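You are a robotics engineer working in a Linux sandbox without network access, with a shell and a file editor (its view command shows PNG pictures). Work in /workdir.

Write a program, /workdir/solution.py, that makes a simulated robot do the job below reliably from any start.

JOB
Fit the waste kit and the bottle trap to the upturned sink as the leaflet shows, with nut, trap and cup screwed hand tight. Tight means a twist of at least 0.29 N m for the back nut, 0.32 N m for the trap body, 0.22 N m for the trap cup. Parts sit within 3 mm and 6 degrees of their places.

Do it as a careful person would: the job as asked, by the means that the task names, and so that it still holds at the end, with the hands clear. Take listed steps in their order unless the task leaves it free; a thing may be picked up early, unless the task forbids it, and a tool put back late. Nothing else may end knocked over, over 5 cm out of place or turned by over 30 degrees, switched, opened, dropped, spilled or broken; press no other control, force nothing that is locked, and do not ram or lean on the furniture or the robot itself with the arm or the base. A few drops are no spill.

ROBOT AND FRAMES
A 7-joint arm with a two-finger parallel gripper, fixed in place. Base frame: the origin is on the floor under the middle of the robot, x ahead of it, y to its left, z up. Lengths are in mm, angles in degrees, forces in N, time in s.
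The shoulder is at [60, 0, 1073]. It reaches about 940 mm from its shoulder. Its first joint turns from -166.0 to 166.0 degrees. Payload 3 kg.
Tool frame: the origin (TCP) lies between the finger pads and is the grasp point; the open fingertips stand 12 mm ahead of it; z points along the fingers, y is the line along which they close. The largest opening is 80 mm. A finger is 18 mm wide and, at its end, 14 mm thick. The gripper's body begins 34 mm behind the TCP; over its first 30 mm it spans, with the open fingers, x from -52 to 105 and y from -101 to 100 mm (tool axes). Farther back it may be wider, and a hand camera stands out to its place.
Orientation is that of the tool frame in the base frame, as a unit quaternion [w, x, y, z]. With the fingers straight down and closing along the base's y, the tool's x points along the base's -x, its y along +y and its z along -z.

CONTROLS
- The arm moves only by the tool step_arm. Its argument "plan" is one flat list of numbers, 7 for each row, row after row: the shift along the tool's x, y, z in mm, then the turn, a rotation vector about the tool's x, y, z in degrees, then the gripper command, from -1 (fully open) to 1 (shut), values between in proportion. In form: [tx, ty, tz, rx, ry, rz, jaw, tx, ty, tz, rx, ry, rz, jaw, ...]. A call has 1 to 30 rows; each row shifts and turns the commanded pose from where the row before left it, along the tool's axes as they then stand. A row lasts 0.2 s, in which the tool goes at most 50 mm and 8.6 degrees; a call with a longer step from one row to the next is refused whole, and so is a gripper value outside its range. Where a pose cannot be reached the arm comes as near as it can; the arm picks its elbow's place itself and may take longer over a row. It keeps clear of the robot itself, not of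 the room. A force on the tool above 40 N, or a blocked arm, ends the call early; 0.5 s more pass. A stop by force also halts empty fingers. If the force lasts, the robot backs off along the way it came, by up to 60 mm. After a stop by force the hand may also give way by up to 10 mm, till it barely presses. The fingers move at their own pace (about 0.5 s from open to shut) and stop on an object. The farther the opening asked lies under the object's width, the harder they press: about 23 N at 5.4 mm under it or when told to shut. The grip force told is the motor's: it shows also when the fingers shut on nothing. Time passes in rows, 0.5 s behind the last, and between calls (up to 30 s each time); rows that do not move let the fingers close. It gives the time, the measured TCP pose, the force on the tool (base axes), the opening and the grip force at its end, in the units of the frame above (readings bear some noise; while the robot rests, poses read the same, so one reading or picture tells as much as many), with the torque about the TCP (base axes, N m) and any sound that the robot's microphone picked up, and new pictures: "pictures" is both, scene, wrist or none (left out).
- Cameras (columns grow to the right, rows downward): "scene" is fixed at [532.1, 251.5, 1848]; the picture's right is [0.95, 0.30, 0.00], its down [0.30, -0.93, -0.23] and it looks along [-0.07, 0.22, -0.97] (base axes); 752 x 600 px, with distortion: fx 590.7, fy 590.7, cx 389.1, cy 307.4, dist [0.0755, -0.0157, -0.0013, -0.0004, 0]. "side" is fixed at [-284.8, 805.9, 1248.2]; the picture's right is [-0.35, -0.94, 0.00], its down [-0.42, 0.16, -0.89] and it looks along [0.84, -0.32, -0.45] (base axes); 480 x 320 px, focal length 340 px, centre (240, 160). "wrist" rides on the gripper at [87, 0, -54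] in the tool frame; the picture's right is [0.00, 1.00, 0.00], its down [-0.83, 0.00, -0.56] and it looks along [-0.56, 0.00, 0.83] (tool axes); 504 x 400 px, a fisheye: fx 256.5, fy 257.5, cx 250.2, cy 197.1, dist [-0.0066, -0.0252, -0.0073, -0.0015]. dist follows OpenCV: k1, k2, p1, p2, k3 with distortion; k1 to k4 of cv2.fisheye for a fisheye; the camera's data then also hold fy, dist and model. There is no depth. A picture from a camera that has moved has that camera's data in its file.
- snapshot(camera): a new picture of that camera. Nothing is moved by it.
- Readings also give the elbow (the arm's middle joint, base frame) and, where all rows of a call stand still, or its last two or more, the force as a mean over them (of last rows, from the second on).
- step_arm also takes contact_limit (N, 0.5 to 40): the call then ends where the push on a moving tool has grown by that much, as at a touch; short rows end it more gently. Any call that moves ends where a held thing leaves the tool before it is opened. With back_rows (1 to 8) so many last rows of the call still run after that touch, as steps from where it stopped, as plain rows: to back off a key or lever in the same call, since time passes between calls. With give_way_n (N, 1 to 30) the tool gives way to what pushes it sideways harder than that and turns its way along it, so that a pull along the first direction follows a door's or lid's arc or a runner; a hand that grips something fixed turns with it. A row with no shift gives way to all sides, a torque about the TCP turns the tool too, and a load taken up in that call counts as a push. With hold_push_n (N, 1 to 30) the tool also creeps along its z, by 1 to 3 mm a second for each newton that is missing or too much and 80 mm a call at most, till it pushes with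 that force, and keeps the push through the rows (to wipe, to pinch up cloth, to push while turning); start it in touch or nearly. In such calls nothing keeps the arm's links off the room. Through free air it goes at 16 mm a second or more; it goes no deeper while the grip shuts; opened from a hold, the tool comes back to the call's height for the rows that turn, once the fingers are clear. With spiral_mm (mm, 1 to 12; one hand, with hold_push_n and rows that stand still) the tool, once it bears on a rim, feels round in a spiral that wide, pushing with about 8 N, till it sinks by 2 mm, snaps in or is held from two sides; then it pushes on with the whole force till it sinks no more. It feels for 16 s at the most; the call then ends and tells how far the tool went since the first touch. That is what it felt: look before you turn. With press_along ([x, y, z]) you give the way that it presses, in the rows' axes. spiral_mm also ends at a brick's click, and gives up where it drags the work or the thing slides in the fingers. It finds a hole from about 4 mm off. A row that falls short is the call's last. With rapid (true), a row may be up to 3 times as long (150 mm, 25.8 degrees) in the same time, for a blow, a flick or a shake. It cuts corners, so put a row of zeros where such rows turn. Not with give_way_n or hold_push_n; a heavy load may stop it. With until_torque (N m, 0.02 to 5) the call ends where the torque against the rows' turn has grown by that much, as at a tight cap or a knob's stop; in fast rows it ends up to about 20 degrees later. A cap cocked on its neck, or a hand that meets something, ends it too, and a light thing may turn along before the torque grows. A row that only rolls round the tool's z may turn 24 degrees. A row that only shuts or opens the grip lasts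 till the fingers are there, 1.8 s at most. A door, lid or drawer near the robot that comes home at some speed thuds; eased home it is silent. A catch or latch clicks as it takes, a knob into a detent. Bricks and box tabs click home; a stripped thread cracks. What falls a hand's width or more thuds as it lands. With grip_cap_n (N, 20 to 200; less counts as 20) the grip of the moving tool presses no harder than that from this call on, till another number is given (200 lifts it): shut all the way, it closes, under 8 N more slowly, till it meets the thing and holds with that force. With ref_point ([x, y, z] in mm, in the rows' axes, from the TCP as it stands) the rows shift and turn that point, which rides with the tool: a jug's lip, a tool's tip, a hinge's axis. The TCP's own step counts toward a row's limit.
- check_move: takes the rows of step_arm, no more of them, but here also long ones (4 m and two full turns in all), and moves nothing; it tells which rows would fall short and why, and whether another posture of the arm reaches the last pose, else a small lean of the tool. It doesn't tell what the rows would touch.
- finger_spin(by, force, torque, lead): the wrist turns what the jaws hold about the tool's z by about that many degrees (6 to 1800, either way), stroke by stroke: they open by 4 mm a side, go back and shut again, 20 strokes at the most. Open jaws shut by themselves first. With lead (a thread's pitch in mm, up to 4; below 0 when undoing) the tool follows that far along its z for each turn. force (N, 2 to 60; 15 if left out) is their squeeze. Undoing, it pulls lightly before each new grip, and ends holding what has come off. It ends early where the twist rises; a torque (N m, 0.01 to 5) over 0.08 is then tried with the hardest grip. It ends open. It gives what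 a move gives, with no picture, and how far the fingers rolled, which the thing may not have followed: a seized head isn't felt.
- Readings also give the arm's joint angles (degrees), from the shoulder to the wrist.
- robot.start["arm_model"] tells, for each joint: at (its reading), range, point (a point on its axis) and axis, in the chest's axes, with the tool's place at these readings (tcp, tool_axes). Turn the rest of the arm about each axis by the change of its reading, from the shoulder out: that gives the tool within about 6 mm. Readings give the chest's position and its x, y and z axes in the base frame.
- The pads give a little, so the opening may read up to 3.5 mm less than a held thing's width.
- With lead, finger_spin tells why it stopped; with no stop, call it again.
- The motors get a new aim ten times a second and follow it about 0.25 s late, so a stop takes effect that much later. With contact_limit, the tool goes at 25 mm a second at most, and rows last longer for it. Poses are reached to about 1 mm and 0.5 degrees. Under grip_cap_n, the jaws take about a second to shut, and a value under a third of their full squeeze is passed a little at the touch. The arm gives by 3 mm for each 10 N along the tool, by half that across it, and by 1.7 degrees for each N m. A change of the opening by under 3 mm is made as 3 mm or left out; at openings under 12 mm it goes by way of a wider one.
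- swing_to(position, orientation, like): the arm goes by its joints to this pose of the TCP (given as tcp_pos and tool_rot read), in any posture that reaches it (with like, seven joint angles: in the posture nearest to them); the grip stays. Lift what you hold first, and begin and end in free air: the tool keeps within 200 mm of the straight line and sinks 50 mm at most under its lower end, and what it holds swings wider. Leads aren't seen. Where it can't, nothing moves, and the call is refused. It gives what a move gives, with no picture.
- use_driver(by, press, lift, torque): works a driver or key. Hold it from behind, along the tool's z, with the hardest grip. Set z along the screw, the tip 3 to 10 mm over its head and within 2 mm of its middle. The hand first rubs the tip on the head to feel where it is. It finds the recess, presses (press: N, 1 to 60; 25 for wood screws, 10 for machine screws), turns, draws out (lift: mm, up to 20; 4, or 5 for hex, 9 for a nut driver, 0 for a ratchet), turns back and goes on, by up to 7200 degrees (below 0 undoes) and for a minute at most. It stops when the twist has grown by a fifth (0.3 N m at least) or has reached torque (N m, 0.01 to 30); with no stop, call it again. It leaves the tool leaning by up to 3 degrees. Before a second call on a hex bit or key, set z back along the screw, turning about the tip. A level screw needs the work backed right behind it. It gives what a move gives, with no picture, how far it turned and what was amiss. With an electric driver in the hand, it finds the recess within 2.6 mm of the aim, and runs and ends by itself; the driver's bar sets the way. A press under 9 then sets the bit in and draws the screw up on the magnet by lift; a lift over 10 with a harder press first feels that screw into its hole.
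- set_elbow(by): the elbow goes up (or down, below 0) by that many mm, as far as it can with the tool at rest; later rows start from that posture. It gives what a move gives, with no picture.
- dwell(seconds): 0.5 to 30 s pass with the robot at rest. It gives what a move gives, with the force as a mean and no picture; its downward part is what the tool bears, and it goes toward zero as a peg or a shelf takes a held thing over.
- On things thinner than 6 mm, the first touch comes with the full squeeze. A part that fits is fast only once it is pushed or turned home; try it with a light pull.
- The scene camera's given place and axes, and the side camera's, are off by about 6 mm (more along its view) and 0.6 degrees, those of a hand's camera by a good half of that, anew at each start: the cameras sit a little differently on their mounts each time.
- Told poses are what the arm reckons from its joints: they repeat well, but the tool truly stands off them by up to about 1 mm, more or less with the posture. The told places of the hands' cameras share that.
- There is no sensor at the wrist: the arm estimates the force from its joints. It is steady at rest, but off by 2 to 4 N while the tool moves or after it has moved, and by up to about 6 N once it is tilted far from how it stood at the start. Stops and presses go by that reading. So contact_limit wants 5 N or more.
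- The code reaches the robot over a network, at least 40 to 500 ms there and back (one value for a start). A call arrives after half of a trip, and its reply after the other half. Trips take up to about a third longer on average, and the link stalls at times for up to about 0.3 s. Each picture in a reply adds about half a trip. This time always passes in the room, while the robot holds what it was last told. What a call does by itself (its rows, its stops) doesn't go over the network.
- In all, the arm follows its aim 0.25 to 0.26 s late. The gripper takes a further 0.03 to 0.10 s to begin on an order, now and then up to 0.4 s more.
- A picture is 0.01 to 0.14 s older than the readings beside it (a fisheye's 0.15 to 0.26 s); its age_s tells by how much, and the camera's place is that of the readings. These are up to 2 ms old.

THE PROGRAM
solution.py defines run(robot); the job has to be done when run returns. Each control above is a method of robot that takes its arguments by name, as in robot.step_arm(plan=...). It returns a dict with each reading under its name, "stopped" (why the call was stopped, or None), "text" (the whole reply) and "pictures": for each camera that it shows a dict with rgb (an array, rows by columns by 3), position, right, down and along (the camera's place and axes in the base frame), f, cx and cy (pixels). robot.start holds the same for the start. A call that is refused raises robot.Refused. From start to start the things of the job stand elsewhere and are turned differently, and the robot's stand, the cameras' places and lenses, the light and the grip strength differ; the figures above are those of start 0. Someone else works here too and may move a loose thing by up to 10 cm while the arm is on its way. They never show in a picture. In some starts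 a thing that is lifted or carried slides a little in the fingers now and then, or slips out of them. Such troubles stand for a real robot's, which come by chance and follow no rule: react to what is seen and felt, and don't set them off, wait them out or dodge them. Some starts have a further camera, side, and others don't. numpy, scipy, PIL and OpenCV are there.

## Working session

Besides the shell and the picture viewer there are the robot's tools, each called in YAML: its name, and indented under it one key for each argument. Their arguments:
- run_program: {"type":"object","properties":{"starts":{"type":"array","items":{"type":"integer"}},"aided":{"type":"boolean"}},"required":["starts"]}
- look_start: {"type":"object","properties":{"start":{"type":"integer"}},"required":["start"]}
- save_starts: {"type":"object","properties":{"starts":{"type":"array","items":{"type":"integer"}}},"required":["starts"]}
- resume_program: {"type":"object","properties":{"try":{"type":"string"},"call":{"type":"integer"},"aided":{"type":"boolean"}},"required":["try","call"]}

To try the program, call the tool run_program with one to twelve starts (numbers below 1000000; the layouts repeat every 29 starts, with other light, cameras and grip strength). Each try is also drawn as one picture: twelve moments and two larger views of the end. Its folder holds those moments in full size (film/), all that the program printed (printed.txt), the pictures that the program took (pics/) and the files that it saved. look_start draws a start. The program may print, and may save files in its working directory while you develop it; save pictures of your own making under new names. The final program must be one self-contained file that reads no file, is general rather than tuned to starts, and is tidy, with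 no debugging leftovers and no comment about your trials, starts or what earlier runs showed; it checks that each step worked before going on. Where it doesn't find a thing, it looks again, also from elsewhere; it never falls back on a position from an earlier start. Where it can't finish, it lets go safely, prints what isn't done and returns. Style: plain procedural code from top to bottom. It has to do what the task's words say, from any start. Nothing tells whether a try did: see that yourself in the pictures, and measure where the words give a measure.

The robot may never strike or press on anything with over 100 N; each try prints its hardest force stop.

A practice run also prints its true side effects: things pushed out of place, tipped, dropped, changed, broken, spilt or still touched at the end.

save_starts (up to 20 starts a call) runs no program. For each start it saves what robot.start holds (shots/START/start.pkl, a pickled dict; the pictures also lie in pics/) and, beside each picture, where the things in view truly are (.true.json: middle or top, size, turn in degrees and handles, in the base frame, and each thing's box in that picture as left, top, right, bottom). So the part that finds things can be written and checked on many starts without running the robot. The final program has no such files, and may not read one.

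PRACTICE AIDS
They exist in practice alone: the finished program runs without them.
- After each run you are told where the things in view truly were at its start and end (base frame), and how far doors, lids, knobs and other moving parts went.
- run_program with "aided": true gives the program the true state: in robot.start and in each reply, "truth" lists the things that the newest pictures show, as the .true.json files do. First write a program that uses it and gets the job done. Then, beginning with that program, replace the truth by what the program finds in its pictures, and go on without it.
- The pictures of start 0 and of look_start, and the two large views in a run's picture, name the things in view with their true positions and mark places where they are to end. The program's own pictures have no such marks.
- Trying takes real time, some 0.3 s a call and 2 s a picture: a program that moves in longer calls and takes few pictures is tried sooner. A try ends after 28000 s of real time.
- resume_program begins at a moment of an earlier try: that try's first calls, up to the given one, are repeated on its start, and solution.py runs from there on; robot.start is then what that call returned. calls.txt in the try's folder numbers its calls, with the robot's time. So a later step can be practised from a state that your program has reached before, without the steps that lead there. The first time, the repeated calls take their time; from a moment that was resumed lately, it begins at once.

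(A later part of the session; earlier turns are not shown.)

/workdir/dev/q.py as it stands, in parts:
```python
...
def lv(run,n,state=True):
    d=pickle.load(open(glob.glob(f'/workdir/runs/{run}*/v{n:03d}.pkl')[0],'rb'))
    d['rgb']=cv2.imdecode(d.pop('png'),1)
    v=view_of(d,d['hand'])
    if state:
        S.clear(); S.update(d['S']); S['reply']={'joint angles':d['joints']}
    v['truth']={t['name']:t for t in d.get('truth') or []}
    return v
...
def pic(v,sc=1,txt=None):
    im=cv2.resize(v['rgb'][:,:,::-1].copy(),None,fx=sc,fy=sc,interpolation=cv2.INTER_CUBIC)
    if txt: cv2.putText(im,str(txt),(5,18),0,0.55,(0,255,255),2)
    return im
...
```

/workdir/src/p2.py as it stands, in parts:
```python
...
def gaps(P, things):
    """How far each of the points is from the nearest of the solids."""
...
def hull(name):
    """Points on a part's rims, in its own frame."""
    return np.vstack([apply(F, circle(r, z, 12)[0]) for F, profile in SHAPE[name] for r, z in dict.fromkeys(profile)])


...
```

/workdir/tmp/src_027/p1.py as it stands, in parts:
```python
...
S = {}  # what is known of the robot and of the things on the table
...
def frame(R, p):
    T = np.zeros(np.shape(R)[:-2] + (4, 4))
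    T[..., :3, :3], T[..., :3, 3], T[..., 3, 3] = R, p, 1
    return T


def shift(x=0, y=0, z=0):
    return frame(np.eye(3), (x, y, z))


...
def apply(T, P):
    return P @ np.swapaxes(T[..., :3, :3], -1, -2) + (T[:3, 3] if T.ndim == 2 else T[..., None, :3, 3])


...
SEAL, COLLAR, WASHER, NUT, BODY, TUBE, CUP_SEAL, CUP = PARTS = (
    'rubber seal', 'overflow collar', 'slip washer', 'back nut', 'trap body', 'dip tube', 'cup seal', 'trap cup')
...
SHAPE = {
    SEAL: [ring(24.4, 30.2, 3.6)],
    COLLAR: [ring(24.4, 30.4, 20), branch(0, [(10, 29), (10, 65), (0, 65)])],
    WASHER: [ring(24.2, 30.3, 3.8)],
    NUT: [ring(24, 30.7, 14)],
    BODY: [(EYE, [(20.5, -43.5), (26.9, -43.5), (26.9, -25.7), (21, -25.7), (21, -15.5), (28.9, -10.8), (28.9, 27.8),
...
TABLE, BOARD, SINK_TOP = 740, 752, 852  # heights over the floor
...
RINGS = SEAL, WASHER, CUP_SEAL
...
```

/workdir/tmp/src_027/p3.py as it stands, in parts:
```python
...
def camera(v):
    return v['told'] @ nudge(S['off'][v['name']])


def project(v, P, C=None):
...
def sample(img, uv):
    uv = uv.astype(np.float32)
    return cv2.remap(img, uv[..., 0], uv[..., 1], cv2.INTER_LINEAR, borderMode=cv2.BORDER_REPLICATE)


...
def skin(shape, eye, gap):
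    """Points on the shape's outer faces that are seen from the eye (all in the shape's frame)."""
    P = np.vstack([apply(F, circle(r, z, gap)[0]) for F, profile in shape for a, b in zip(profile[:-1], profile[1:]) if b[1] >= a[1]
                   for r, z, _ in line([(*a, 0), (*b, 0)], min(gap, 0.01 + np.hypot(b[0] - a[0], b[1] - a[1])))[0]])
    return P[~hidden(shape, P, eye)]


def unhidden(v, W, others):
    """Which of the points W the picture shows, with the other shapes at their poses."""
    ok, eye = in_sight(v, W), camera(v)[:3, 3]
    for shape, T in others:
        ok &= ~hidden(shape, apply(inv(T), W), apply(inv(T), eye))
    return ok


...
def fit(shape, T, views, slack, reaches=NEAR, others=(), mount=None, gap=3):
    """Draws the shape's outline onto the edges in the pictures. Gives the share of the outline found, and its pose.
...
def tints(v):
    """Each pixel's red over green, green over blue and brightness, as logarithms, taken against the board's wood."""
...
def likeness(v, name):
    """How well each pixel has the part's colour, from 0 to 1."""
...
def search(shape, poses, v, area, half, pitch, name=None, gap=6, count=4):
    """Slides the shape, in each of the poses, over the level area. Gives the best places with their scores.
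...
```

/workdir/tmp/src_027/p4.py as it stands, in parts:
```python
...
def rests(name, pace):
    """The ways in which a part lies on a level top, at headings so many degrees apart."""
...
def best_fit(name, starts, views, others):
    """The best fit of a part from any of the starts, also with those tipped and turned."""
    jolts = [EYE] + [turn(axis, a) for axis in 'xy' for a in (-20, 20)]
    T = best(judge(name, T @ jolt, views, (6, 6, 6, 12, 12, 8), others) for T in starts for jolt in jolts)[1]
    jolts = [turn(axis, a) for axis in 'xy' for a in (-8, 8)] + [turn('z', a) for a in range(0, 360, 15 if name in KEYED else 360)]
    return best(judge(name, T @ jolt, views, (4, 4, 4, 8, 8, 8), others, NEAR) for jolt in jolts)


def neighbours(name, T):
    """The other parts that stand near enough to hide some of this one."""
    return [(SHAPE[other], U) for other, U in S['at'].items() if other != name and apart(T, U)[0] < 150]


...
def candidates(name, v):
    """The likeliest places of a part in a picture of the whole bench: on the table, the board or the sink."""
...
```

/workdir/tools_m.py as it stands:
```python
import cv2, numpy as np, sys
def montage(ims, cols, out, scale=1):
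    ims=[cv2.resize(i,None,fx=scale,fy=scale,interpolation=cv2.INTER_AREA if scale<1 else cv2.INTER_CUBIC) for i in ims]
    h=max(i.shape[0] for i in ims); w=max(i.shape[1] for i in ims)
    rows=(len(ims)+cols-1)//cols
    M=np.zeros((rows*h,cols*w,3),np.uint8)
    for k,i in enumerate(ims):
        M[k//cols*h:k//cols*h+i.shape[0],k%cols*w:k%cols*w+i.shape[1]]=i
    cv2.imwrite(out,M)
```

run_program:
  starts: [135,136,138,139,140,141,142,143]
  aided: true

```text
start 135: the program ran to its end; ended at 1103 s after 349 calls; force stops 0; side effects: none; picture: runs/031_start135/film.png
truly, at the start (base frame, mm): rubber seal middle [219.0, 658.0, 762.0], turned -45.0 degrees; overflow collar middle [144.0, 806.0, 762.0], turned -44.0 degrees; slip washer middle [290.0, 728.0, 762.0], turned -45.0 degrees; dip tube middle [791.0, 316.0, 789.0], turned -127.0 degrees; cup seal middle [580.0, 297.0, 762.0], turned -45.0 degrees; back nut middle [259.0, 489.0, 759.0], turned -157.0 degrees; trap body middle [675.0, 382.0, 780.0], turned 57.0 degrees; trap cup middle [713.0, 156.0, 774.0], turned 23.0 degrees
truly, at the end (base frame, mm): rubber seal middle [458.0, 545.0, 861.0], turned 10.0 degrees; overflow collar middle [472.0, 531.0, 873.0], turned -45.0 degrees; slip washer middle [458.0, 543.0, 885.0], turned -161.0 degrees; dip tube middle [459.0, 545.0, 974.0], turned -69.0 degrees; cup seal middle [458.0, 545.0, 980.0], turned 13.0 degrees; back nut middle [458.0, 544.0, 894.0], turned -104.0 degrees; trap body middle [469.0, 533.0, 946.0], turned -45.0 degrees; trap cup middle [458.0, 544.0, 1007.0], turned 86.0 degrees
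trap cup: the trap cup is no longer where it was

start 136: the program ran to its end; ended at 1097 s after 352 calls; force stops 0; side effects: none; picture: runs/031_start136/film.png
truly, at the start (base frame, mm): rubber seal middle [255.0, 622.0, 762.0], turned -45.0 degrees; overflow collar middle [199.0, 804.0, 762.0], turned -44.0 degrees; slip washer middle [325.0, 693.0, 762.0], turned -45.0 degrees; dip tube middle [677.0, 148.0, 789.0], turned -96.0 degrees; cup seal middle [615.0, 262.0, 762.0], turned -45.0 degrees; back nut middle [146.0, 682.0, 759.0], turned -127.0 degrees; trap body middle [505.0, 247.0, 779.0], turned 105.0 degrees; trap cup middle [770.0, 166.0, 777.0], turned 135.0 degrees
truly, at the end (base frame, mm): rubber seal middle [493.0, 507.0, 861.0], turned 21.0 degrees; overflow collar middle [506.0, 494.0, 873.0], turned -45.0 degrees; slip washer middle [494.0, 507.0, 885.0], turned -166.0 degrees; dip tube middle [493.0, 507.0, 974.0], turned 19.0 degrees; cup seal middle [494.0, 508.0, 980.0], turned 6.0 degrees; back nut middle [494.0, 508.0, 894.0], turned 78.0 degrees; trap body middle [505.0, 496.0, 946.0], turned -45.0 degrees; trap cup middle [494.0, 508.0, 1007.0], turned -106.0 degrees

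start 138: the program ran to its end; ended at 1239 s after 420 calls; force stops 0; side effects: none; picture: runs/031_start138/film.png
truly, at the start (base frame, mm): rubber seal middle [325.0, 622.0, 762.0], turned -45.0 degrees; overflow collar middle [273.0, 697.0, 762.0], turned 41.0 degrees; slip washer middle [396.0, 693.0, 762.0], turned -45.0 degrees; dip tube middle [844.0, 73.0, 757.0], turned -138.0 degrees; cup seal middle [686.0, 262.0, 762.0], turned -45.0 degrees; back nut middle [380.0, 447.0, 759.0], turned 180.0 degrees; trap body middle [568.0, 258.0, 779.0], turned -19.0 degrees; trap cup middle [671.0, 154.0, 777.0], turned 154.0 degrees
truly, at the end (base frame, mm): rubber seal middle [567.0, 507.0, 861.0], turned 16.0 degrees; overflow collar middle [580.0, 494.0, 873.0], turned -45.0 degrees; slip washer middle [567.0, 506.0, 885.0], turned 17.0 degrees; dip tube middle [567.0, 507.0, 974.0], turned -104.0 degrees; cup seal middle [567.0, 506.0, 980.0], turned 26.0 degrees; back nut middle [567.0, 507.0, 894.0], turned -128.0 degrees; trap body middle [578.0, 496.0, 946.0], turned -45.0 degrees; trap cup middle [567.0, 507.0, 1007.0], turned 137.0 degrees
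overflow collar: the overflow collar is no longer where it was
cup seal: the arm fell short

start 139: the program ran to its end; ended at 1259 s after 390 calls; force stops 0; side effects: none; picture: runs/031_start139/film.png
truly, at the start (base frame, mm): rubber seal middle [325.0, 552.0, 762.0], turned -45.0 degrees; overflow collar middle [158.0, 626.0, 762.0], turned 46.0 degrees; slip washer middle [396.0, 622.0, 762.0], turned -45.0 degrees; dip tube middle [719.0, 261.0, 789.0], turned 83.0 degrees; cup seal middle [686.0, 191.0, 762.0], turned -45.0 degrees; back nut middle [215.0, 532.0, 759.0], turned -134.0 degrees; trap body middle [915.0, 300.0, 774.0], turned -13.0 degrees; trap cup middle [798.0, 67.0, 777.0], turned 92.0 degrees
truly, at the end (base frame, mm): rubber seal middle [565.0, 438.0, 861.0], turned -167.0 degrees; overflow collar middle [578.0, 425.0, 873.0], turned -46.0 degrees; dip tube middle [565.0, 439.0, 974.0], turned -158.0 degrees; cup seal middle [564.0, 438.0, 980.0], turned -77.0 degrees; back nut middle [565.0, 438.0, 894.0], turned -21.0 degrees; trap body middle [576.0, 427.0, 946.0], turned -46.0 degrees; trap cup middle [565.0, 438.0, 1007.0], turned -149.0 degrees

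start 140: the program ran to its end; ended at 913 s after 360 calls; force stops 4, the hardest at 63 N; side effects: none; picture: runs/031_start140/film.png
truly, at the start (base frame, mm): rubber seal middle [290.0, 516.0, 762.0], turned -45.0 degrees; overflow collar middle [201.0, 617.0, 762.0], turned -89.0 degrees; slip washer middle [360.0, 587.0, 762.0], turned -45.0 degrees; dip tube middle [816.0, 84.0, 789.0], turned -20.0 degrees; cup seal middle [650.0, 156.0, 762.0], turned -45.0 degrees; back nut middle [445.0, 660.0, 759.0], turned -81.0 degrees; trap body middle [766.0, 268.0, 780.0], turned 170.0 degrees; trap cup middle [907.0, 137.0, 774.0], turned -108.0 degrees; upturned sink middle [533.0, 401.0, 835.0], turned -45.0 degrees; sink kit board middle [509.0, 382.0, 750.0], turned -45.0 degrees
truly, at the end (base frame, mm): rubber seal middle [475.0, 629.0, 863.0], turned -149.0 degrees; overflow collar middle [201.0, 617.0, 762.0], turned -89.0 degrees; slip washer middle [370.0, 635.0, 759.0], turned -54.0 degrees; dip tube middle [816.0, 84.0, 789.0], turned -20.0 degrees; cup seal middle [650.0, 156.0, 762.0], turned -45.0 degrees; back nut middle [438.0, 651.0, 885.0], turned -87.0 degrees; trap body middle [766.0, 268.0, 780.0], turned 170.0 degrees; trap cup middle [907.0, 137.0, 774.0], turned -108.0 degrees; upturned sink middle [475.0, 625.0, 838.0], turned -36.0 degrees; sink leaflet middle [686.0, 725.0, 873.0], turned -45.0 degrees; sink kit board middle [509.0, 382.0, 750.0], turned -45.0 degrees
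overflow collar: the sink is no longer where it was
overflow collar: the overflow collar is no longer where it was
overflow collar: the overflow collar has slid in the fingers
overflow collar: the sink is no longer where it was
overflow collar: stopped in row 18: the force on the tool passed its limit at 60 N (the readings are from after the stop); the commanded pose is now the measured one
overflow collar: stopped in row 8: the force on the tool passed its limit at 53 N (the readings are from after the stop); the commanded pose is now the measured one
overflow collar: stopped in row 8: the force on the tool passed its limit at 63 N (the readings are from after the stop); the commanded pose is now the measured one
Stopped: stopped in row 8: the force on the tool passed its limit at 57 N (the readings are from after the stop); the commanded pose is now the measured one. Not fitted: overflow collar, slip washer, back nut, trap body, dip tube, cup seal, trap cup

start 141: the program ran to its end; ended at 1064 s after 338 calls; force stops 0; side effects: none; picture: runs/031_start141/film.png
truly, at the start (base frame, mm): rubber seal middle [219.0, 587.0, 762.0], turned -45.0 degrees; overflow collar middle [222.0, 792.0, 762.0], turned -108.0 degrees; slip washer middle [290.0, 658.0, 762.0], turned -45.0 degrees; dip tube middle [803.0, 226.0, 789.0], turned 11.0 degrees; cup seal middle [580.0, 226.0, 762.0], turned -45.0 degrees; back nut middle [103.0, 631.0, 759.0], turned -107.0 degrees; trap body middle [757.0, 303.0, 780.0], turned 143.0 degrees; trap cup middle [409.0, 264.0, 777.0], turned -99.0 degrees; upturned sink middle [462.0, 471.0, 835.0], turned -45.0 degrees; sink kit board middle [438.0, 453.0, 750.0], turned -45.0 degrees
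truly, at the end (base frame, mm): rubber seal middle [458.0, 474.0, 861.0], turned 13.0 degrees; overflow collar middle [472.0, 460.0, 873.0], turned -45.0 degrees; slip washer middle [458.0, 474.0, 885.0], turned -162.0 degrees; dip tube middle [458.0, 473.0, 975.0], turned 135.0 degrees; cup seal middle [458.0, 473.0, 980.0], turned 9.0 degrees; back nut middle [458.0, 473.0, 894.0], turned -178.0 degrees; trap body middle [470.0, 462.0, 947.0], turned -42.0 degrees; trap cup middle [458.0, 473.0, 1007.0], turned -69.0 degrees

start 142: the program ran to its end; ended at 1392 s after 455 calls; force stops 0; side effects: none; picture: runs/031_start142/film.png
truly, at the start (base frame, mm): rubber seal middle [78.0, 658.0, 762.0], turned -45.0 degrees; overflow collar middle [87.0, 523.0, 762.0], turned -20.0 degrees; slip washer middle [148.0, 728.0, 762.0], turned -45.0 degrees; dip tube middle [407.0, 211.0, 789.0], turned -120.0 degrees; cup seal middle [438.0, 297.0, 762.0], turned -45.0 degrees; back nut middle [-7.0, 734.0, 759.0], turned 70.0 degrees; trap body middle [707.0, 318.0, 776.0], turned -65.0 degrees; trap cup middle [564.0, 145.0, 773.0], turned 75.0 degrees
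truly, at the end (base frame, mm): rubber seal middle [317.0, 543.0, 861.0], turned -136.0 degrees; overflow collar middle [331.0, 530.0, 873.0], turned -45.0 degrees; slip washer middle [317.0, 542.0, 885.0], turned 10.0 degrees; dip tube middle [318.0, 543.0, 974.0], turned -61.0 degrees; cup seal middle [318.0, 543.0, 980.0], turned 55.0 degrees; back nut middle [318.0, 543.0, 894.0], turned -28.0 degrees; trap body middle [329.0, 532.0, 946.0], turned -45.0 degrees; trap cup middle [318.0, 543.0, 1007.0], turned 141.0 degrees
trap body: stopped in row 4: the held thing left the tool; the commanded pose is now the measured one
trap body: stopped in row 4: the held thing left the tool; the commanded pose is now the measured one
trap body: stopped in row 4: the held thing left the tool; the commanded pose is now the measured one

start 143: the program ran to its end; ended at 1096 s after 359 calls; force stops 0; side effects: none; picture: runs/031_start143/film.png
truly, at the start (base frame, mm): rubber seal middle [184.0, 622.0, 762.0], turned -45.0 degrees; overflow collar middle [110.0, 806.0, 762.0], turned -45.0 degrees; slip washer middle [254.0, 693.0, 762.0], turned -45.0 degrees; dip tube middle [621.0, 185.0, 789.0], turned -116.0 degrees; cup seal middle [544.0, 262.0, 762.0], turned -45.0 degrees; back nut middle [190.0, 480.0, 759.0], turned -141.0 degrees; trap body middle [684.0, 378.0, 780.0], turned -136.0 degrees; trap cup middle [759.0, 334.0, 777.0], turned 113.0 degrees; upturned sink middle [426.0, 507.0, 835.0], turned -45.0 degrees; sink kit board middle [403.0, 488.0, 750.0], turned -45.0 degrees
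truly, at the end (base frame, mm): rubber seal middle [424.0, 509.0, 861.0], turned 16.0 degrees; overflow collar middle [437.0, 496.0, 873.0], turned -45.0 degrees; dip tube middle [424.0, 509.0, 974.0], turned -58.0 degrees; cup seal middle [424.0, 509.0, 980.0], turned 11.0 degrees; back nut middle [424.0, 509.0, 894.0], turned -30.0 degrees; trap body middle [435.0, 498.0, 946.0], turned -46.0 degrees; trap cup middle [424.0, 509.0, 1007.0], turned 174.0 degrees
```

```bash
cd /workdir && head -90 runs/031_start140/log.txt | grep -v "creep left 0.0" | cut -c1-190; echo; grep -B3 -A3 "fell short" runs/031_start138/log.txt | cut -c1-190; grep -B4 "left the tool; the commanded pose is  " runs/031_start142/log.txt | cut -c1-190;  for s in 135 136 138 139 141 142 143; do grep "INJECT\|inspect cup seal" runs/031_start$s/log.txt | cut -c12-90 | tr '\n' '|'; echo; done
```

```text
    33 c13   calibrate True [530.9 403.2 852. ] h-45.1 l0.0 [-2.2  2.7  2.9  0.2 -0.1  0. ] v5
    46 c17    locate rubber seal q0.69 [290.5 516.4 761.2] h-44.9 l0.0 err [ 0.5  0.4 -0.8] y-45.0 t0 v7
    68 c25    locate overflow collar q0.51 [445.  660.  755.3] h88.8 l0.0 err [244.3  60.4  -6.7] y-89.0 t0 v11
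    78 c29    locate slip washer q0.8 [360.8 587.  761.5] h-44.9 l0.0 err [ 0.8  0.  -0.5] y-45.0 t0 v13
   196 c72    locate back nut q0.49 [200.5 634.8 764.6] h-44.9 l0.0 err [-244.5  -25.2    5.6] y-81.0 t0 v29
   217 c78    locate trap body q0.72 [782.3 264.8 781.2] h169.8 l86.9 err [ 1.4 -0.5 -0.6] y170.0 t86 v31
   230 c82    locate dip tube q0.78 [816.2  83.3 789.3] h-44.9 l0.0 err [ 0.2 -0.7  0.3] y-20.0 t0 v33
   239 c86    locate cup seal q0.71 [650.8 155.2 760.9] h-44.9 l0.0 err [ 0.8 -0.8 -1.1] y-45.0 t0 v35
   273 c98    locate trap cup q0.74 [907.3 136.9 773.4] h-46.6 l18.7 err [ 0.3 -0.1 -0.6] y-108.0 t19 v39
   273 c98    plan rubber seal tilt8 lean8 m40 room4.1 z8 v39
   295 c108    check_grip s0.59 w6.8 [ 0.1 26.8  8.3] h90.2 l172.6 err [ 0.2  0.1 -1. ] y-46.0 t0 v41
   306 c111   check_grip s0.61 w6.8 [ 0.1 26.8  8.3] h90.2 l172.6 err [ 0.3 -0.6 -0.9] y-166.0 t0 v42
   306 c111   find_stack s0.71 [530.7 403.6 852. ] h-45.1 l0.0 TRUE [533.0, 401.0, 835.0] y-45.0 t0 v42
   308 c113   check_grip s0.61 w6.8 [ 0.1 26.8  8.3] h90.2 l172.6 err [ 0.7 -0.4 -0.6] y-167.0 t0 v43
   311 c115   let_go [11.9 23.8 81.7] F[0.5, -1.1, 0.6] v43
   312 c116   rise [11.6 24.  97. ] v43
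   329 c123    find_stack s0.73 [530.8 403.3 852. ] h-45.0 l0.0 TRUE [533.0, 401.0, 835.0] y-45.0 t0 v46
   329 c123   inspect rubber seal q0.64 [-1.   0.2 41.6] h0.1 l21.2 TRUE [529.0, 404.0, 894.0] y-158.0 t22 v46
   346 c129    come_down ('rubber seal', np.float64(46.550098002495474), np.float64(132.39870946523308), 76) left 0.0 [ 0.3  0.4 46.6] h-2.6 l179.6 v46
   351 c133    rise [ 2.1  0.3 97.2] v46
   360 c136    come_down ('rubber seal', 37, np.float64(222.39870946523308), 50.8) left 0.0 [ 0.1  0.4 36.4] h-92.5 l179.9 v46
   362 c137    rise [ 0.1  0.6 97.1] v46
   362 c137   mend rubber seal v46
   374 c143    find_stack s0.78 [531.3 403.2 851.9] h-45.0 l0.0 TRUE [533.0, 401.0, 835.0] y-45.0 t0 v49
   374 c143   inspect rubber seal q0.81 [-0.5  0.6  6.9] h-0.0 l1.8 TRUE [530.0, 404.0, 861.0] y-159.0 t0 v49
   374 c143  install === rubber seal DONE cpu 44 v49
   374 c143   plan overflow collar tilt0 lean0 m20 room0.3 z9 v49
   389 c151    check_grip s0.40 w61.4 [-0.2  0.3  9. ] h-30.8 l179.8 err [244.2  59.6  17.5] y-89.0 t0 v51
   396 c153   check_grip s0.45 w61.4 [-0.1 -0.2  9.1] h-31.5 l179.8 err [ 332.5 -181.8  187.5] y-89.0 t0 v52
   396 c153   find_stack s0.67 [530.9 403.9 852. ] h-45.0 l0.0 TRUE [533.0, 401.0, 835.0] y-45.0 t0 v52
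   399 c155   check_grip s0.41 w61.4 [-0.  -0.1  9. ] h-30.8 l179.9 err [ 342.4 -226.1  187.2] y-89.0 t0 v53
   407 c161   creep left 16.6 part [ 0.   0.  47.6] h-0.1 l0.2 v53
   412 c162      STOP stopped in row 10: it sank and bears again, or is held from two sides; [528.7 399.7 908.4] F [0.6, -2.7, 0.1]
   412 c162   press (9,) {'spiral_mm': 3} part [ 1.4 -4.3 47.3] h-0.0 l0.6 F[0.6, -2.7, 0.1] w61.4 ['the tool went since the first touch: [-2.0, -4.0, -0.1]'] v53
   416 c165   check_grip s0.43 w61.4 [-0.2 -0.3  8.9] h-30.6 l178.7 err [ 331.5 -181.1  187.2] y-89.0 t0 v54
   416 c165   find_stack s0.24 [530.9 403.9 852. ] h-45.0 l0.0 TRUE [528.0, 400.0, 835.0] y-45.0 t0 v54
   429 c170     creep left 6.0 part [-242.4  119.   -96.3] h133.9 l1.6 v54
   431 c172     let_go [-242.2  119.1  -86.4] F[0.4, -1.8, -0.2] v54
   433 c173    put_down [444.5 658.4 815.4] h58.3 l179.6 v54
   433 c173   recover  v54
   447 c179    find_stack s0.79 [526.6 402.  851.9] h-44.8 l0.0 TRUE [528.0, 400.0, 835.0] y-45.0 t0 v57
   447 c179   inspect overflow collar q0.49 None TRUE [201.0, 617.0, 762.0] y-89.0 t0 v57
   486 c192   locate overflow collar q0.5 [444.3 659.7 755. ] h89.4 l0.0 err [243.5  60.1  -7. ] y-89.0 t0 v62
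   496 c196   locate slip washer q0.84 [360.7 587.3 761.1] h-44.9 l0.0 err [ 0.7  0.3 -0.9] y-45.0 t0 v64
   505 c200   locate back nut q0.52 [200.9 634.7 764.5] h-44.9 l0.0 err [-243.1  -24.3    5.5] y-81.0 t0 v66
   524 c206   locate trap body q0.68 [782.5 265.1 781.9] h169.9 l86.8 err [ 1.5 -0.3 -0.1] y170.0 t86 v68
   537 c210   locate dip tube q0.88 [816.3  83.4 789.4] h-44.9 l0.0 err [ 0.3 -0.6  0.4] y-20.0 t0 v70
   546 c214   locate cup seal q0.8 [650.8 155.6 761.4] h-44.9 l0.0 err [ 0.8 -0.4 -0.6] y-45.0 t0 v72
   557 c219   locate trap cup q0.75 [907.6 136.7 773.2] h-46.7 l18.7 err [ 0.6 -0.3 -0.8] y-108.0 t19 v74
   557 c219   plan overflow collar tilt0 lean0 m19 room0.0 z9 v74
   572 c224   !! take overflow collar: RuntimeError the overflow collar is no longer where it was q 0.75 w 71.3 v75
   573 c225   recover  v75
   588 c231    find_stack s0.8 [526.7 402.  851.9] h-44.8 l0.0 TRUE [528.0, 400.0, 835.0] y-45.0 t0 v78
   588 c231   inspect overflow collar q0.75 None TRUE [201.0, 617.0, 762.0] y-89.0 t0 v78
   626 c244   locate overflow collar q0.51 [444.2 659.9 755.1] h90.3 l0.0 err [243.2  60.3  -6.9] y-89.0 t0 v83
   636 c248   locate slip washer q0.81 [360.5 587.4 761. ] h-44.9 l0.0 err [ 0.5  0.4 -1. ] y-45.0 t0 v85
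   645 c252   locate back nut q0.5 [200.6 635.2 763.5] h-44.9 l0.0 err [-243.4  -23.8    4.5] y-81.0 t0 v87
   663 c258   locate trap body q0.65 [782.1 264.9 781.9] h169.8 l86.0 err [ 1.2 -0.4 -0.2] y170.0 t86 v89
   676 c262   locate dip tube q0.87 [816.4  83.2 789.3] h-44.9 l0.0 err [ 0.4 -0.8  0.3] y-20.0 t0 v91
   686 c266   locate cup seal q0.77 [651.  155.6 761.7] h-44.9 l0.0 err [ 1.  -0.4 -0.3] y-45.0 t0 v93
   696 c271   locate trap cup q0.74 [907.4 136.6 773.1] h-47.0 l18.7 err [ 0.4 -0.4 -0.9] y-108.0 t19 v95
   696 c271   plan overflow collar tilt0 lean0 m19 room0.1 z9 v95
   718 c281    check_grip s0.43 w61.0 [-0.2  0.4  8.9] h-28.7 l179.8 err [244.   58.9  18.3] y-89.0 t0 v97
   725 c283   check_grip s0.39 w61.0 [ 0.1 -0.1  9.4] h-28.8 l179.9 err [ 327.4 -184.2  186.1] y-89.0 t0 v98
   725 c283   find_stack s0.59 [526.6 402.5 851.9] h-44.8 l0.0 TRUE [528.0, 400.0, 835.0] y-45.0 t0 v98
   738 c288     creep left 5.8 part [-238.5  123.9  -96.9] h133.7 l0.3 v98
   740 c290     let_go [-238.4  123.6  -86.5] F[0.3, -2.0, -0.5] v98
   742 c291    put_down [444.  657.8 815.8] h60.1 l179.5 v98
   742 c291   recover  v98
   756 c297    find_stack s0.76 [526.7 402.  851.9] h-44.8 l0.0 TRUE [528.0, 400.0, 835.0] y-45.0 t0 v101
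   756 c297   inspect overflow collar q0.47 None TRUE [201.0, 617.0, 762.0] y-89.0 t0 v101
   767 c301   locate overflow collar q0.49 [445.4 658.9 755.2] h-8.5 l0.0 err [261.6  39.3  -6.8] y-89.0 t0 v103
   777 c305   locate slip washer q0.81 [361.2 587.2 761.4] h-44.9 l0.0 err [ 1.2  0.2 -0.6] y-45.0 t0 v105
   786 c309   locate back nut q0.6 [201.2 635.  763.8] h-44.9 l0.0 err [-242.8  -24.     4.8] y-81.0 t0 v107
   802 c314   locate trap body q0.7 [782.2 264.9 781.7] h169.8 l86.5 err [ 1.2 -0.4 -0.2] y170.0 t86 v109
   815 c318   locate dip tube q0.86 [816.4  83.1 789.3] h-44.9 l0.0 err [ 0.4 -0.9  0.3] y-20.0 t0 v111
   825 c322   locate cup seal q0.79 [651.1 155.1 761.6] h-44.9 l0.0 err [ 1.1 -0.9 -0.4] y-45.0 t0 v113
   835 c327   locate trap cup q0.75 [907.4 136.8 773.4] h-47.0 l18.7 err [ 0.4 -0.2 -0.6] y-108.0 t19 v115
   835 c327   plan overflow collar tilt0 lean0 m28 room0.2 z9 v115
   853 c336    check_grip s0.40 w61.6 [-0.1 -0.   9.3] h-29.9 l179.3 err [260.9  39.9  17.4] y-89.0 t0 v117
   859 c338   check_grip s0.44 w61.6 [-0.2 -0.1  9. ] h-29.1 l179.7 err [ 325.7 -184.2  186.6] y-89.0 t0 v118
   859 c338   find_stack s0.56 [526.3 402.8 851.9] h-44.8 l0.0 TRUE [528.0, 400.0, 835.0] y-45.0 t0 v118
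   862 c340   check_grip s0.43 w61.6 [-0.  -0.3  9. ] h-28.6 l179.6 err [ 337.5 -227.1  186.8] y-89.0 t0 v119
   870 c346   creep left 16.8 part [-0.5 -0.1 47.8] h-0.2 l0.4 v119

  1002 c344     creep left 0.0  v103
  1002 c344    come_down ('cup seal', 140, np.float64(-134.97367324711348), 76) left 0.0 [ -0.1  -0.4 140.1] h-90.4 l179.6 v103
  1009 c350    rise [  3.8   1.1 166.1] v103
  1012 c353     !! travel : RuntimeError the arm fell short q 0.54 w 70.7 v103
  1012 c353    !! come_down cup seal: RuntimeError the arm fell short q 0.54 w 70.7 v103
  1012 c353   !! mend cup seal: RuntimeError the arm fell short q 0.54 w 70.7 v103
  1014 c356   recover  v103
  1030 c364    find_stack s0.71 [567.3 505.3 852. ] h-44.7 l0.0 TRUE [569.0, 505.0, 835.0] y-45.0 t0 v106
  1030 c364   inspect cup seal q0.47 [ -3.6  -0.8 119.6] h-0.2 l15.4 TRUE [557.0, 511.0, 985.0] y37.0 t36 v106
   477 c155   inspect back nut q0.64 [ 0.  -0.3 40.9] h-0.0 l0.8 TRUE [318.0, 543.0, 894.0] y-28.0 t0 v51
   477 c155  install === back nut DONE cpu 52 v51
   477 c155   plan trap body tilt15 lean53 m24 room19.3 z47 -> [380.  60.] up lean15 v51
   505 c162    creep left 0.0  v52
   507 c164      STOP stopped in row 4: the held thing left the tool; the commanded pose is  [665.7 305.  824.1] F [0.3, 2.0, -2.3]
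--
   605 c193   locate cup seal q0.75 [438.1 297.1 761.9] h-44.9 l0.0 err [ 0.1  0.1 -0.1] y-45.0 t0 v64
   615 c198   locate trap cup q0.77 [564.1 145.5 773.1] h-44.4 l17.8 err [0.1 0.5 0.1] y75.0 t17 v66
   615 c198   plan trap body tilt45 lean42 m19 room4.0 z48 -> [380.  60.] up lean45 v66
   633 c203    creep left 0.0  v67
   636 c205      STOP stopped in row 4: the held thing left the tool; the commanded pose is  [753.2 357.8 800.3] F [1.0, 0.1, -0.2]
--
   744 c247   put_down [629.4 278.4 883.6] h-45.1 l127.6 v81
   755 c251   locate trap body q0.74 [609.  297.8 795.7] h-134.3 l0.0 err [0.4 0.9 0.7] y-134.0 t0 v83
   755 c251   plan trap body tilt0 lean0 m36 room75.7 z46 v83
   772 c257    creep left 0.0  v84
   775 c259      STOP stopped in row 4: the held thing left the tool; the commanded pose is  [610.2 298.3 866. ] F [0.1, 1.3, -0.1]
   INJECT cup seal [3.1 4.2]|   inspect cup seal q0.52 [  2.7   7.4 136.1] h90.2 l31.2 TRUE [465.0, 548.0, 9|   inspect cup seal q0.59 [  0.4  -0.6 128.4] h-0.0 l0.9 TRUE [458.0, 544.0, 98|
   INJECT cup seal [2.3 1.5]|   inspect cup seal q0.65 [  1.5   1.2 133.6] h-2.1 l17.5 TRUE [496.0, 508.0, 9|   inspect cup seal q0.64 [  0.    0.4 128.3] h0.0 l0.7 TRUE [494.0, 508.0, 980|
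   INJECT cup seal [-2.1 -3.5]|   inspect cup seal q0.54 [ -3.5  -1.8 127.1] h1.3 l25.1 TRUE [558.0, 508.0, 98|   inspect cup seal q0.47 [ -3.6  -0.8 119.6] h-0.2 l15.4 TRUE [557.0, 511.0, 9|   inspect cup seal q0.65 [  0.3   0.1 128.6] h0.0 l0.6 TRUE [567.0, 507.0, 980|
   INJECT cup seal [-4.1  0.4]|   inspect cup seal q0.58 [ -4.4   0.2 134.6] h179.9 l25.8 TRUE [562.0, 442.0, |   inspect cup seal q0.62 [  0.   -0.6 128.9] h-0.0 l0.9 TRUE [565.0, 439.0, 98|
   INJECT cup seal [ 0.1 -5.2]|   inspect cup seal q0.45 [ -1.8  -4.3 128.8] h-90.0 l23.1 TRUE [452.0, 470.0, |   inspect cup seal q0.68 [ -0.1   0.7 128.8] h-0.0 l0.8 TRUE [459.0, 474.0, 98|
   INJECT cup seal [ 4.  -1.1]|   inspect cup seal q0.65 [  2.6  -0.5 133.8] h0.1 l20.4 TRUE [319.0, 541.0, 98|   inspect cup seal q0.68 [  0.6   0.1 128.3] h-0.1 l0.8 TRUE [318.0, 543.0, 98|
   INJECT cup seal [-0.2  3.4]|   inspect cup seal q0.55 [ -2.    4.6 132.8] h3.3 l28.4 TRUE [426.0, 515.0, 98|   inspect cup seal q0.68 [  0.2   0.1 128.1] h-0.0 l1.0 TRUE [424.0, 509.0, 98|
```

View /workdir/runs/031_start140/film.png

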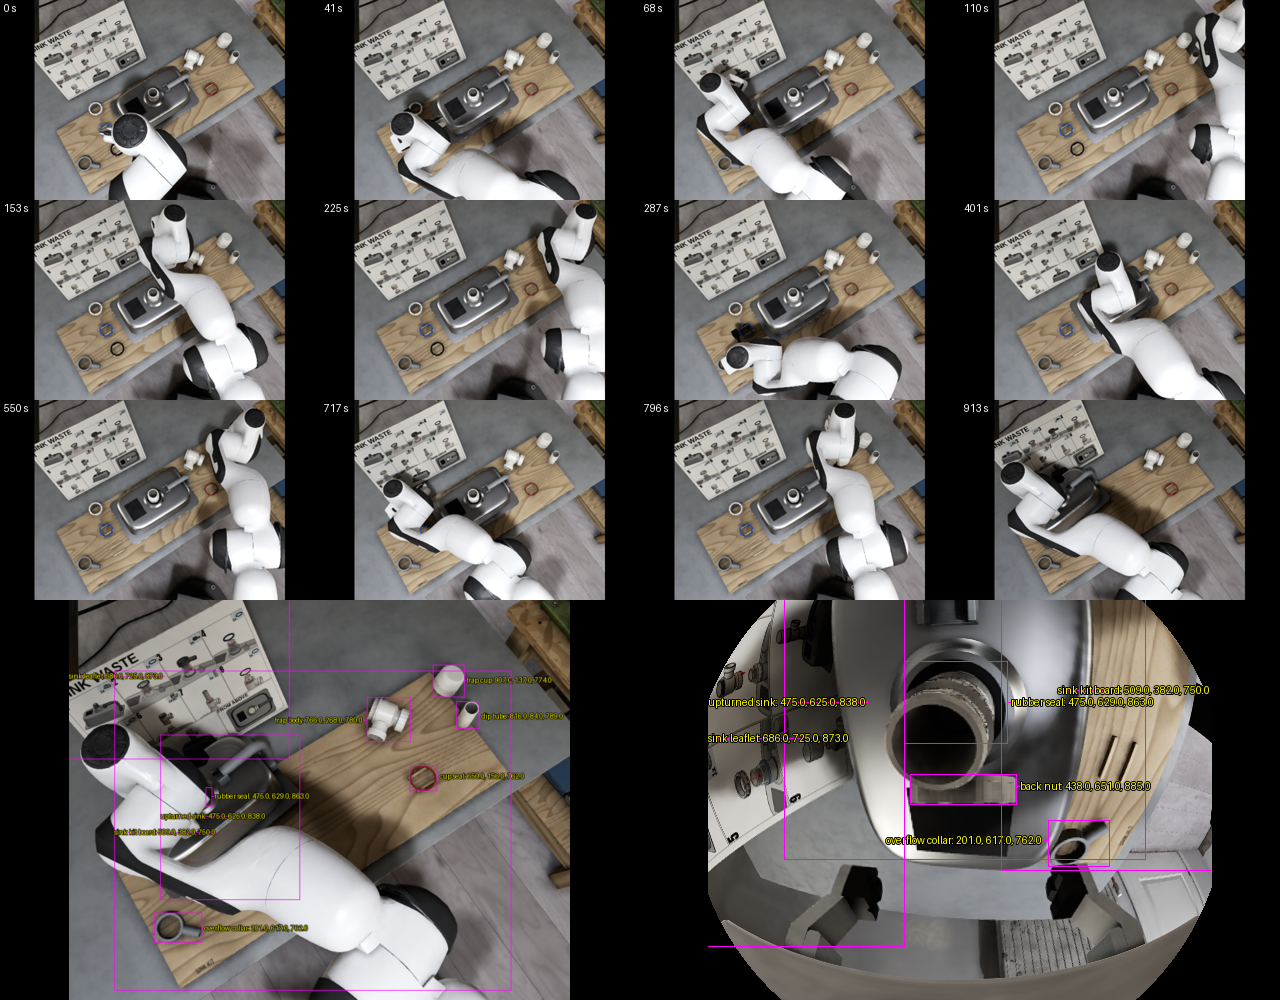

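```bash
cd /workdir && python - <<'EOF'
exec(open('dev/q.py').read())
ims=[]
for n in (1,8,10,11,28,29):
    v=lv('031_start140',n); ims.append(cv2.resize(pic(v,1,f'v{n}'),(504,400)))
cv2.imwrite('tmp/m.png',np.vstack([np.hstack(ims[:3]),np.hstack(ims[3:])]))
sc=lv('031_start140',1); v=lv('031_start140',7)
for name in (COLLAR,NUT):
    f=search(SHAPE[name], rests(name, 15), sc, S['board'] @ shift(0, 50, -3), (620, 250), 2.5, name, gap=5, count=8)
    print(name,[(round(float(s),2),T[:2,3].round().tolist()) for s,T in f])
    print(' cand',[T[:2,3].round() for T in candidates(name,sc)])
import re,collections
d=collections.defaultdict(list)
for f in sorted(glob.glob('runs/0[23]*/log.txt')):
    for l in open(f):
        m=re.search(r'locate (.*?) q([\d.]+) \[.*err \[([^\]]*)\]',l)
        if m:
            e=norm([float(x) for x in m.group(3).split()]); d[m.group(1),e<8].append(float(m.group(2)))
for k in sorted(d): print(k,len(d[k]),np.percentile(d[k],[0,5,25,50,100]))
EOF
```

```text
overflow collar [(0.81, [200.0, 638.0]), (0.68, [200.0, 638.0]), (0.66, [200.0, 638.0]), (0.63, [200.0, 638.0]), (0.57, [200.0, 638.0]), (0.56, [705.0, 590.0]), (0.54, [200.0, 638.0]), (0.54, [703.0, 588.0])]
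 cand [array([200., 638.]), array([447., 660.])]
back nut [(0.92, [445.0, 665.0]), (0.76, [198.0, 640.0]), (0.49, [798.0, 279.0]), (0.48, [927.0, 132.0]), (0.48, [707.0, 602.0]), (0.46, [615.0, 672.0]), (0.37, [493.0, 801.0]), (0.31, [839.0, 65.0])]
 cand [array([445., 665.]), array([198., 640.]), array([798., 279.])]
('back nut', np.False_) 4 [0.49 0.49 0.5  0.51 0.6 ]
('back nut', np.True_) 58 [0.56 0.65 0.7  0.76 0.89]
('cup seal', np.True_) 100 [0.56 0.64 0.72 0.75 0.88]
('dip tube', np.True_) 108 [0.73 0.78 0.83 0.88 0.97]
('overflow collar', np.False_) 4 [0.49 0.49 0.5  0.51 0.51]
('overflow collar', np.True_) 54 [0.55 0.6  0.64 0.69 0.81]
('rubber seal', np.True_) 46 [0.58 0.64 0.69 0.71 0.82]
('slip washer', np.True_) 58 [0.74 0.75 0.78 0.8  0.9 ]
('trap body', np.True_) 155 [0.57 0.61 0.67 0.7  0.8 ]
('trap cup', np.False_) 5 [0.49 0.5  0.52 0.6  0.64]
('trap cup', np.True_) 121 [0.59 0.62 0.69 0.72 0.81]
```

View /workdir/tmp/m.png

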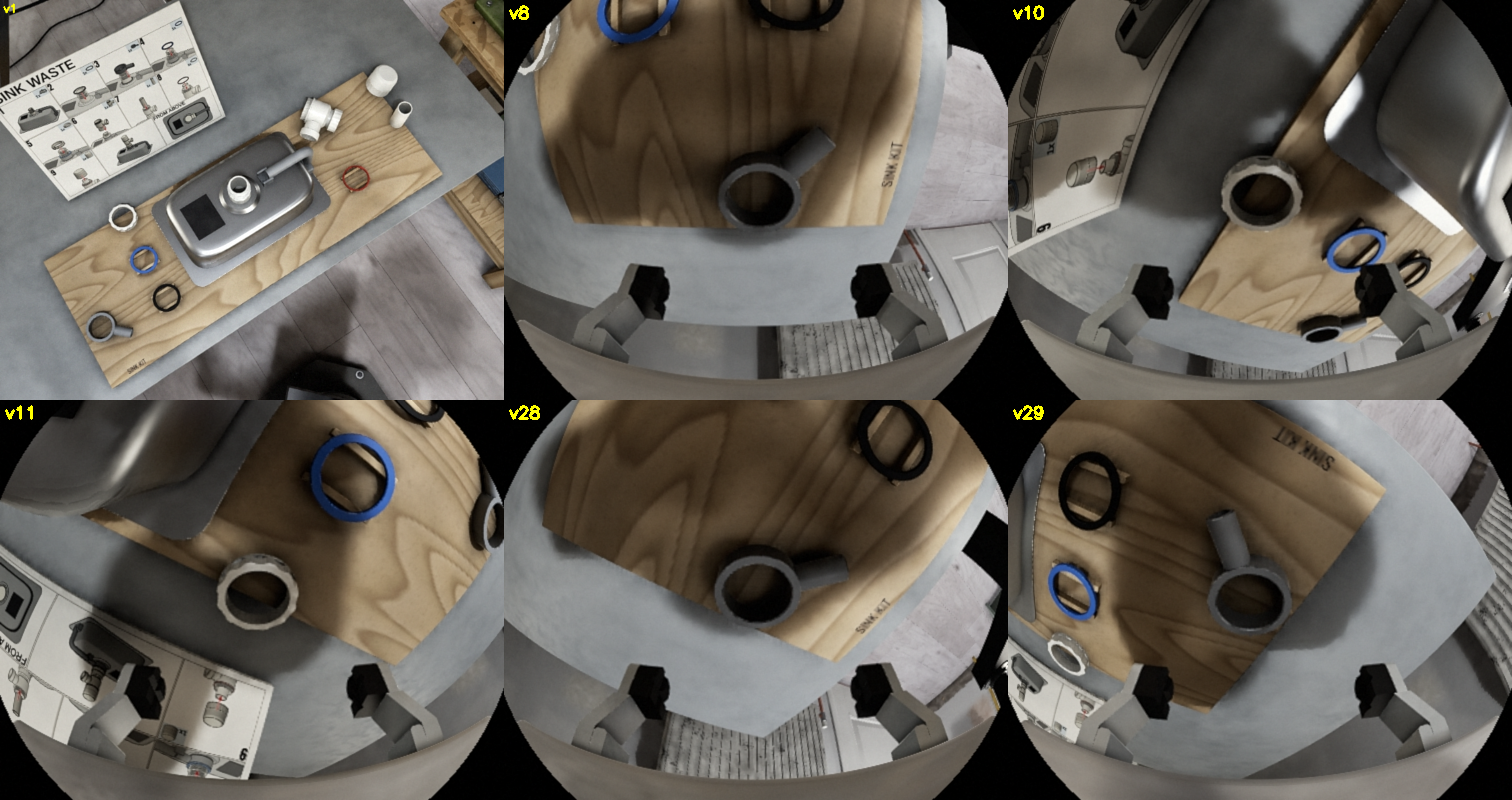

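```bash
cd /workdir && cat > dev/t11.py <<'EOF'
exec(open('/workdir/dev/q.py').read())
import re
from multiprocessing import Pool
def parts_of(name,T,views,others):
    share,_=fit(SHAPE[name],T,views,(.1,)*6,(2,1.5),others)
    al=[];tt=[]
    for v in views:
        W=apply(T,skin(SHAPE[name],apply(inv(T),camera(v)[:3,3]),4)); ok=unhidden(v,W,others)
        al+=list(sample(likeness(v,name),project(v,W)[None])[0][ok]); tt+=list(sample(tints(v),project(v,W)[None])[0][ok])
    return share,np.mean(al),np.percentile(tt,[20,50,80],axis=0).T,gaps(apply(T,hull(name)),S['fixtures']).min()
def one(a):
    run,true,n,names=a
    views=[lv(run,n-1),lv(run,n)]; out=[]
    p=np.array(views[1]['truth'][true]['centre'],float) if true in views[1]['truth'] else None
    if p is None: return ''
    S['at'].pop(true,None)
    for name in names:
        guess=shift(*p); others=neighbours(name,guess)
        area=frame(S['board'][:3,:3],[*p[:2],BOARD+(4 if name in RINGS else -3)])
        starts=[T for _,T in search(SHAPE[name],rests(name,15),views[0],area,(30,30),1.5,name,gap=4)]
        q,T=best_fit(name,starts,views,others)
        sh,al,tt,gap=parts_of(name,T,views,others)
        out.append(dict(run=run,n=n,true=true,name=name,q=q,share=sh,alike=al,tint=tt,gap=gap,T=T))
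    return out
if __name__=='__main__':
    jobs=[('031_start140',COLLAR,9,(COLLAR,NUT)),('031_start140',COLLAR,29,(COLLAR,NUT)),('031_start140',NUT,11,(NUT,COLLAR))]
    for f in sorted(glob.glob('/workdir/runs/0[23]*/log.txt'))[::int(sys.argv[1])]:
        seen=set()
        for l in open(f):
            m=re.search(r'locate (.*?) q([\d.]+) \[.*err \[([^\]]*)\].* v(\d+)$',l)
            if m and norm([float(x) for x in m.group(3).split()])<8 and m.group(1) not in seen:
                t=m.group(1); seen.add(t)
                riv={COLLAR:(NUT,SEAL),NUT:(COLLAR,CUP),CUP:(NUT,BODY),BODY:(CUP,NUT),SEAL:(COLLAR,),TUBE:()}.get(t)
                if riv is not None: jobs.append((f.split('/')[-2],t,int(m.group(4)),(t,*riv)))
    print(len(jobs))
    R=[x for r in Pool(2).map(one,jobs,1) for x in r]
    pickle.dump(R,open('/workdir/tmp/t11.pkl','wb'))
    for x in R[:6]: print(x['true'],'as',x['name'],f"q{x['q']:.2f} s{x['share']:.2f} a{x['alike']:.2f} gap{x['gap']:.1f}",x['tint'].round(2).tolist())
    for key in sorted({(x['true'],x['name']) for x in R}):
        X=[x for x in R if (x['true'],x['name'])==key]
        print(f'{key[0][-6:]} as {key[1][-6:]}',len(X),*[f"{k} {np.percentile([x[k] for x in X],[0,50,100]).round(2)}" for k in ('q','share','alike','gap')])
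EOF
time OMP_NUM_THREADS=1 timeout 570 python dev/t11.py 3
```

```text
97
overflow collar as overflow collar q0.46 s0.67 a0.46 gap-1.5 [[-0.18, -0.14, -0.08], [-0.27, -0.22, -0.14], [-0.98, -0.12, 0.26]]
overflow collar as back nut q0.27 s0.34 a0.63 gap-3.8 [[-0.18, -0.13, -0.07], [-0.28, -0.2, -0.12], [-0.94, 0.03, 0.29]]
overflow collar as overflow collar q0.53 s0.69 a0.57 gap-1.3 [[-0.19, -0.16, -0.08], [-0.28, -0.24, -0.14], [-0.74, 0.01, 0.21]]
overflow collar as back nut q0.49 s0.58 a0.72 gap5.2 [[-0.19, -0.16, -0.09], [-0.28, -0.25, -0.15], [-0.69, 0.08, 0.22]]
back nut as back nut q0.60 s0.77 a0.60 gap-0.2 [[-0.08, -0.07, -0.05], [-0.14, -0.11, -0.09], [-0.69, -0.28, -0.03]]
back nut as overflow collar q0.51 s0.58 a0.78 gap-5.9 [[-0.09, -0.07, -0.05], [-0.15, -0.12, -0.09], [-0.81, -0.57, -0.08]]
ck nut as ck nut 16 q [0.31 0.76 0.88] share [0.42 0.8  0.88] alike [0.52 0.91 0.99] gap [-4.06 -0.49 -0.05]
ck nut as collar 16 q [0.21 0.34 0.51] share [0.28 0.57 0.62] alike [0.13 0.51 0.78] gap [-7.2  -5.96 -3.75]
ck nut as ap cup 15 q [0.14 0.23 0.39] share [0.21 0.3  0.44] alike [0.38 0.57 0.9 ] gap [-5.89 -4.15  5.64]
p tube as p tube 16 q [0.78 0.88 0.94] share [0.83 0.89 0.95] alike [0.75 0.97 1.  ] gap [-0.43 -0.05  0.43]
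collar as ck nut 17 q [0.25 0.49 0.68] share [0.34 0.6  0.69] alike [0.36 0.72 0.95] gap [-4.71  4.85  5.63]
collar as collar 17 q [0.46 0.66 0.76] share [0.63 0.74 0.81] alike [0.46 0.85 0.94] gap [-1.57 -0.9  -0.15]
collar as r seal 15 q [0.2  0.23 0.3 ] share [0.32 0.38 0.48] alike [0.22 0.4  0.68] gap [-2.93  7.46 10.71]
r seal as collar 16 q [0.11 0.14 0.25] share [0.26 0.51 0.61] alike [0.04 0.08 0.24] gap [-5.67 -3.96 -3.4 ]
r seal as r seal 16 q [0.58 0.71 0.81] share [0.59 0.72 0.82] alike [0.89 0.97 0.99] gap [-1.48 -0.75 -0.28]
p body as ck nut 16 q [0.15 0.25 0.32] share [0.22 0.29 0.36] alike [0.61 0.81 0.96] gap [-5.97 -5.44  2.58]
p body as p body 16 q [0.63 0.7  0.75] share [0.64 0.71 0.77] alike [0.87 0.95 0.99] gap [-1.18 -0.28  0.7 ]
p body as ap cup 16 q [0.34 0.45 0.6 ] share [0.35 0.48 0.62] alike [0.8  0.92 0.95] gap [-5.94 -2.46  2.04]
ap cup as ck nut 16 q [0.26 0.31 0.35] share [0.26 0.32 0.35] alike [0.75 0.94 1.  ] gap [-5.92 -5.6  -0.01]
ap cup as p body 16 q [0.2  0.25 0.28] share [0.2  0.29 0.31] alike [0.63 0.78 0.92] gap [-5.97 -4.45 -2.16]
ap cup as ap cup 16 q [0.66 0.72 0.8 ] share [0.68 0.72 0.8 ] alike [0.86 0.97 1.  ] gap [-0.27  0.3   1.03]
real	2m42.934s
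user	5m19.464s
sys	0m1.685s
```

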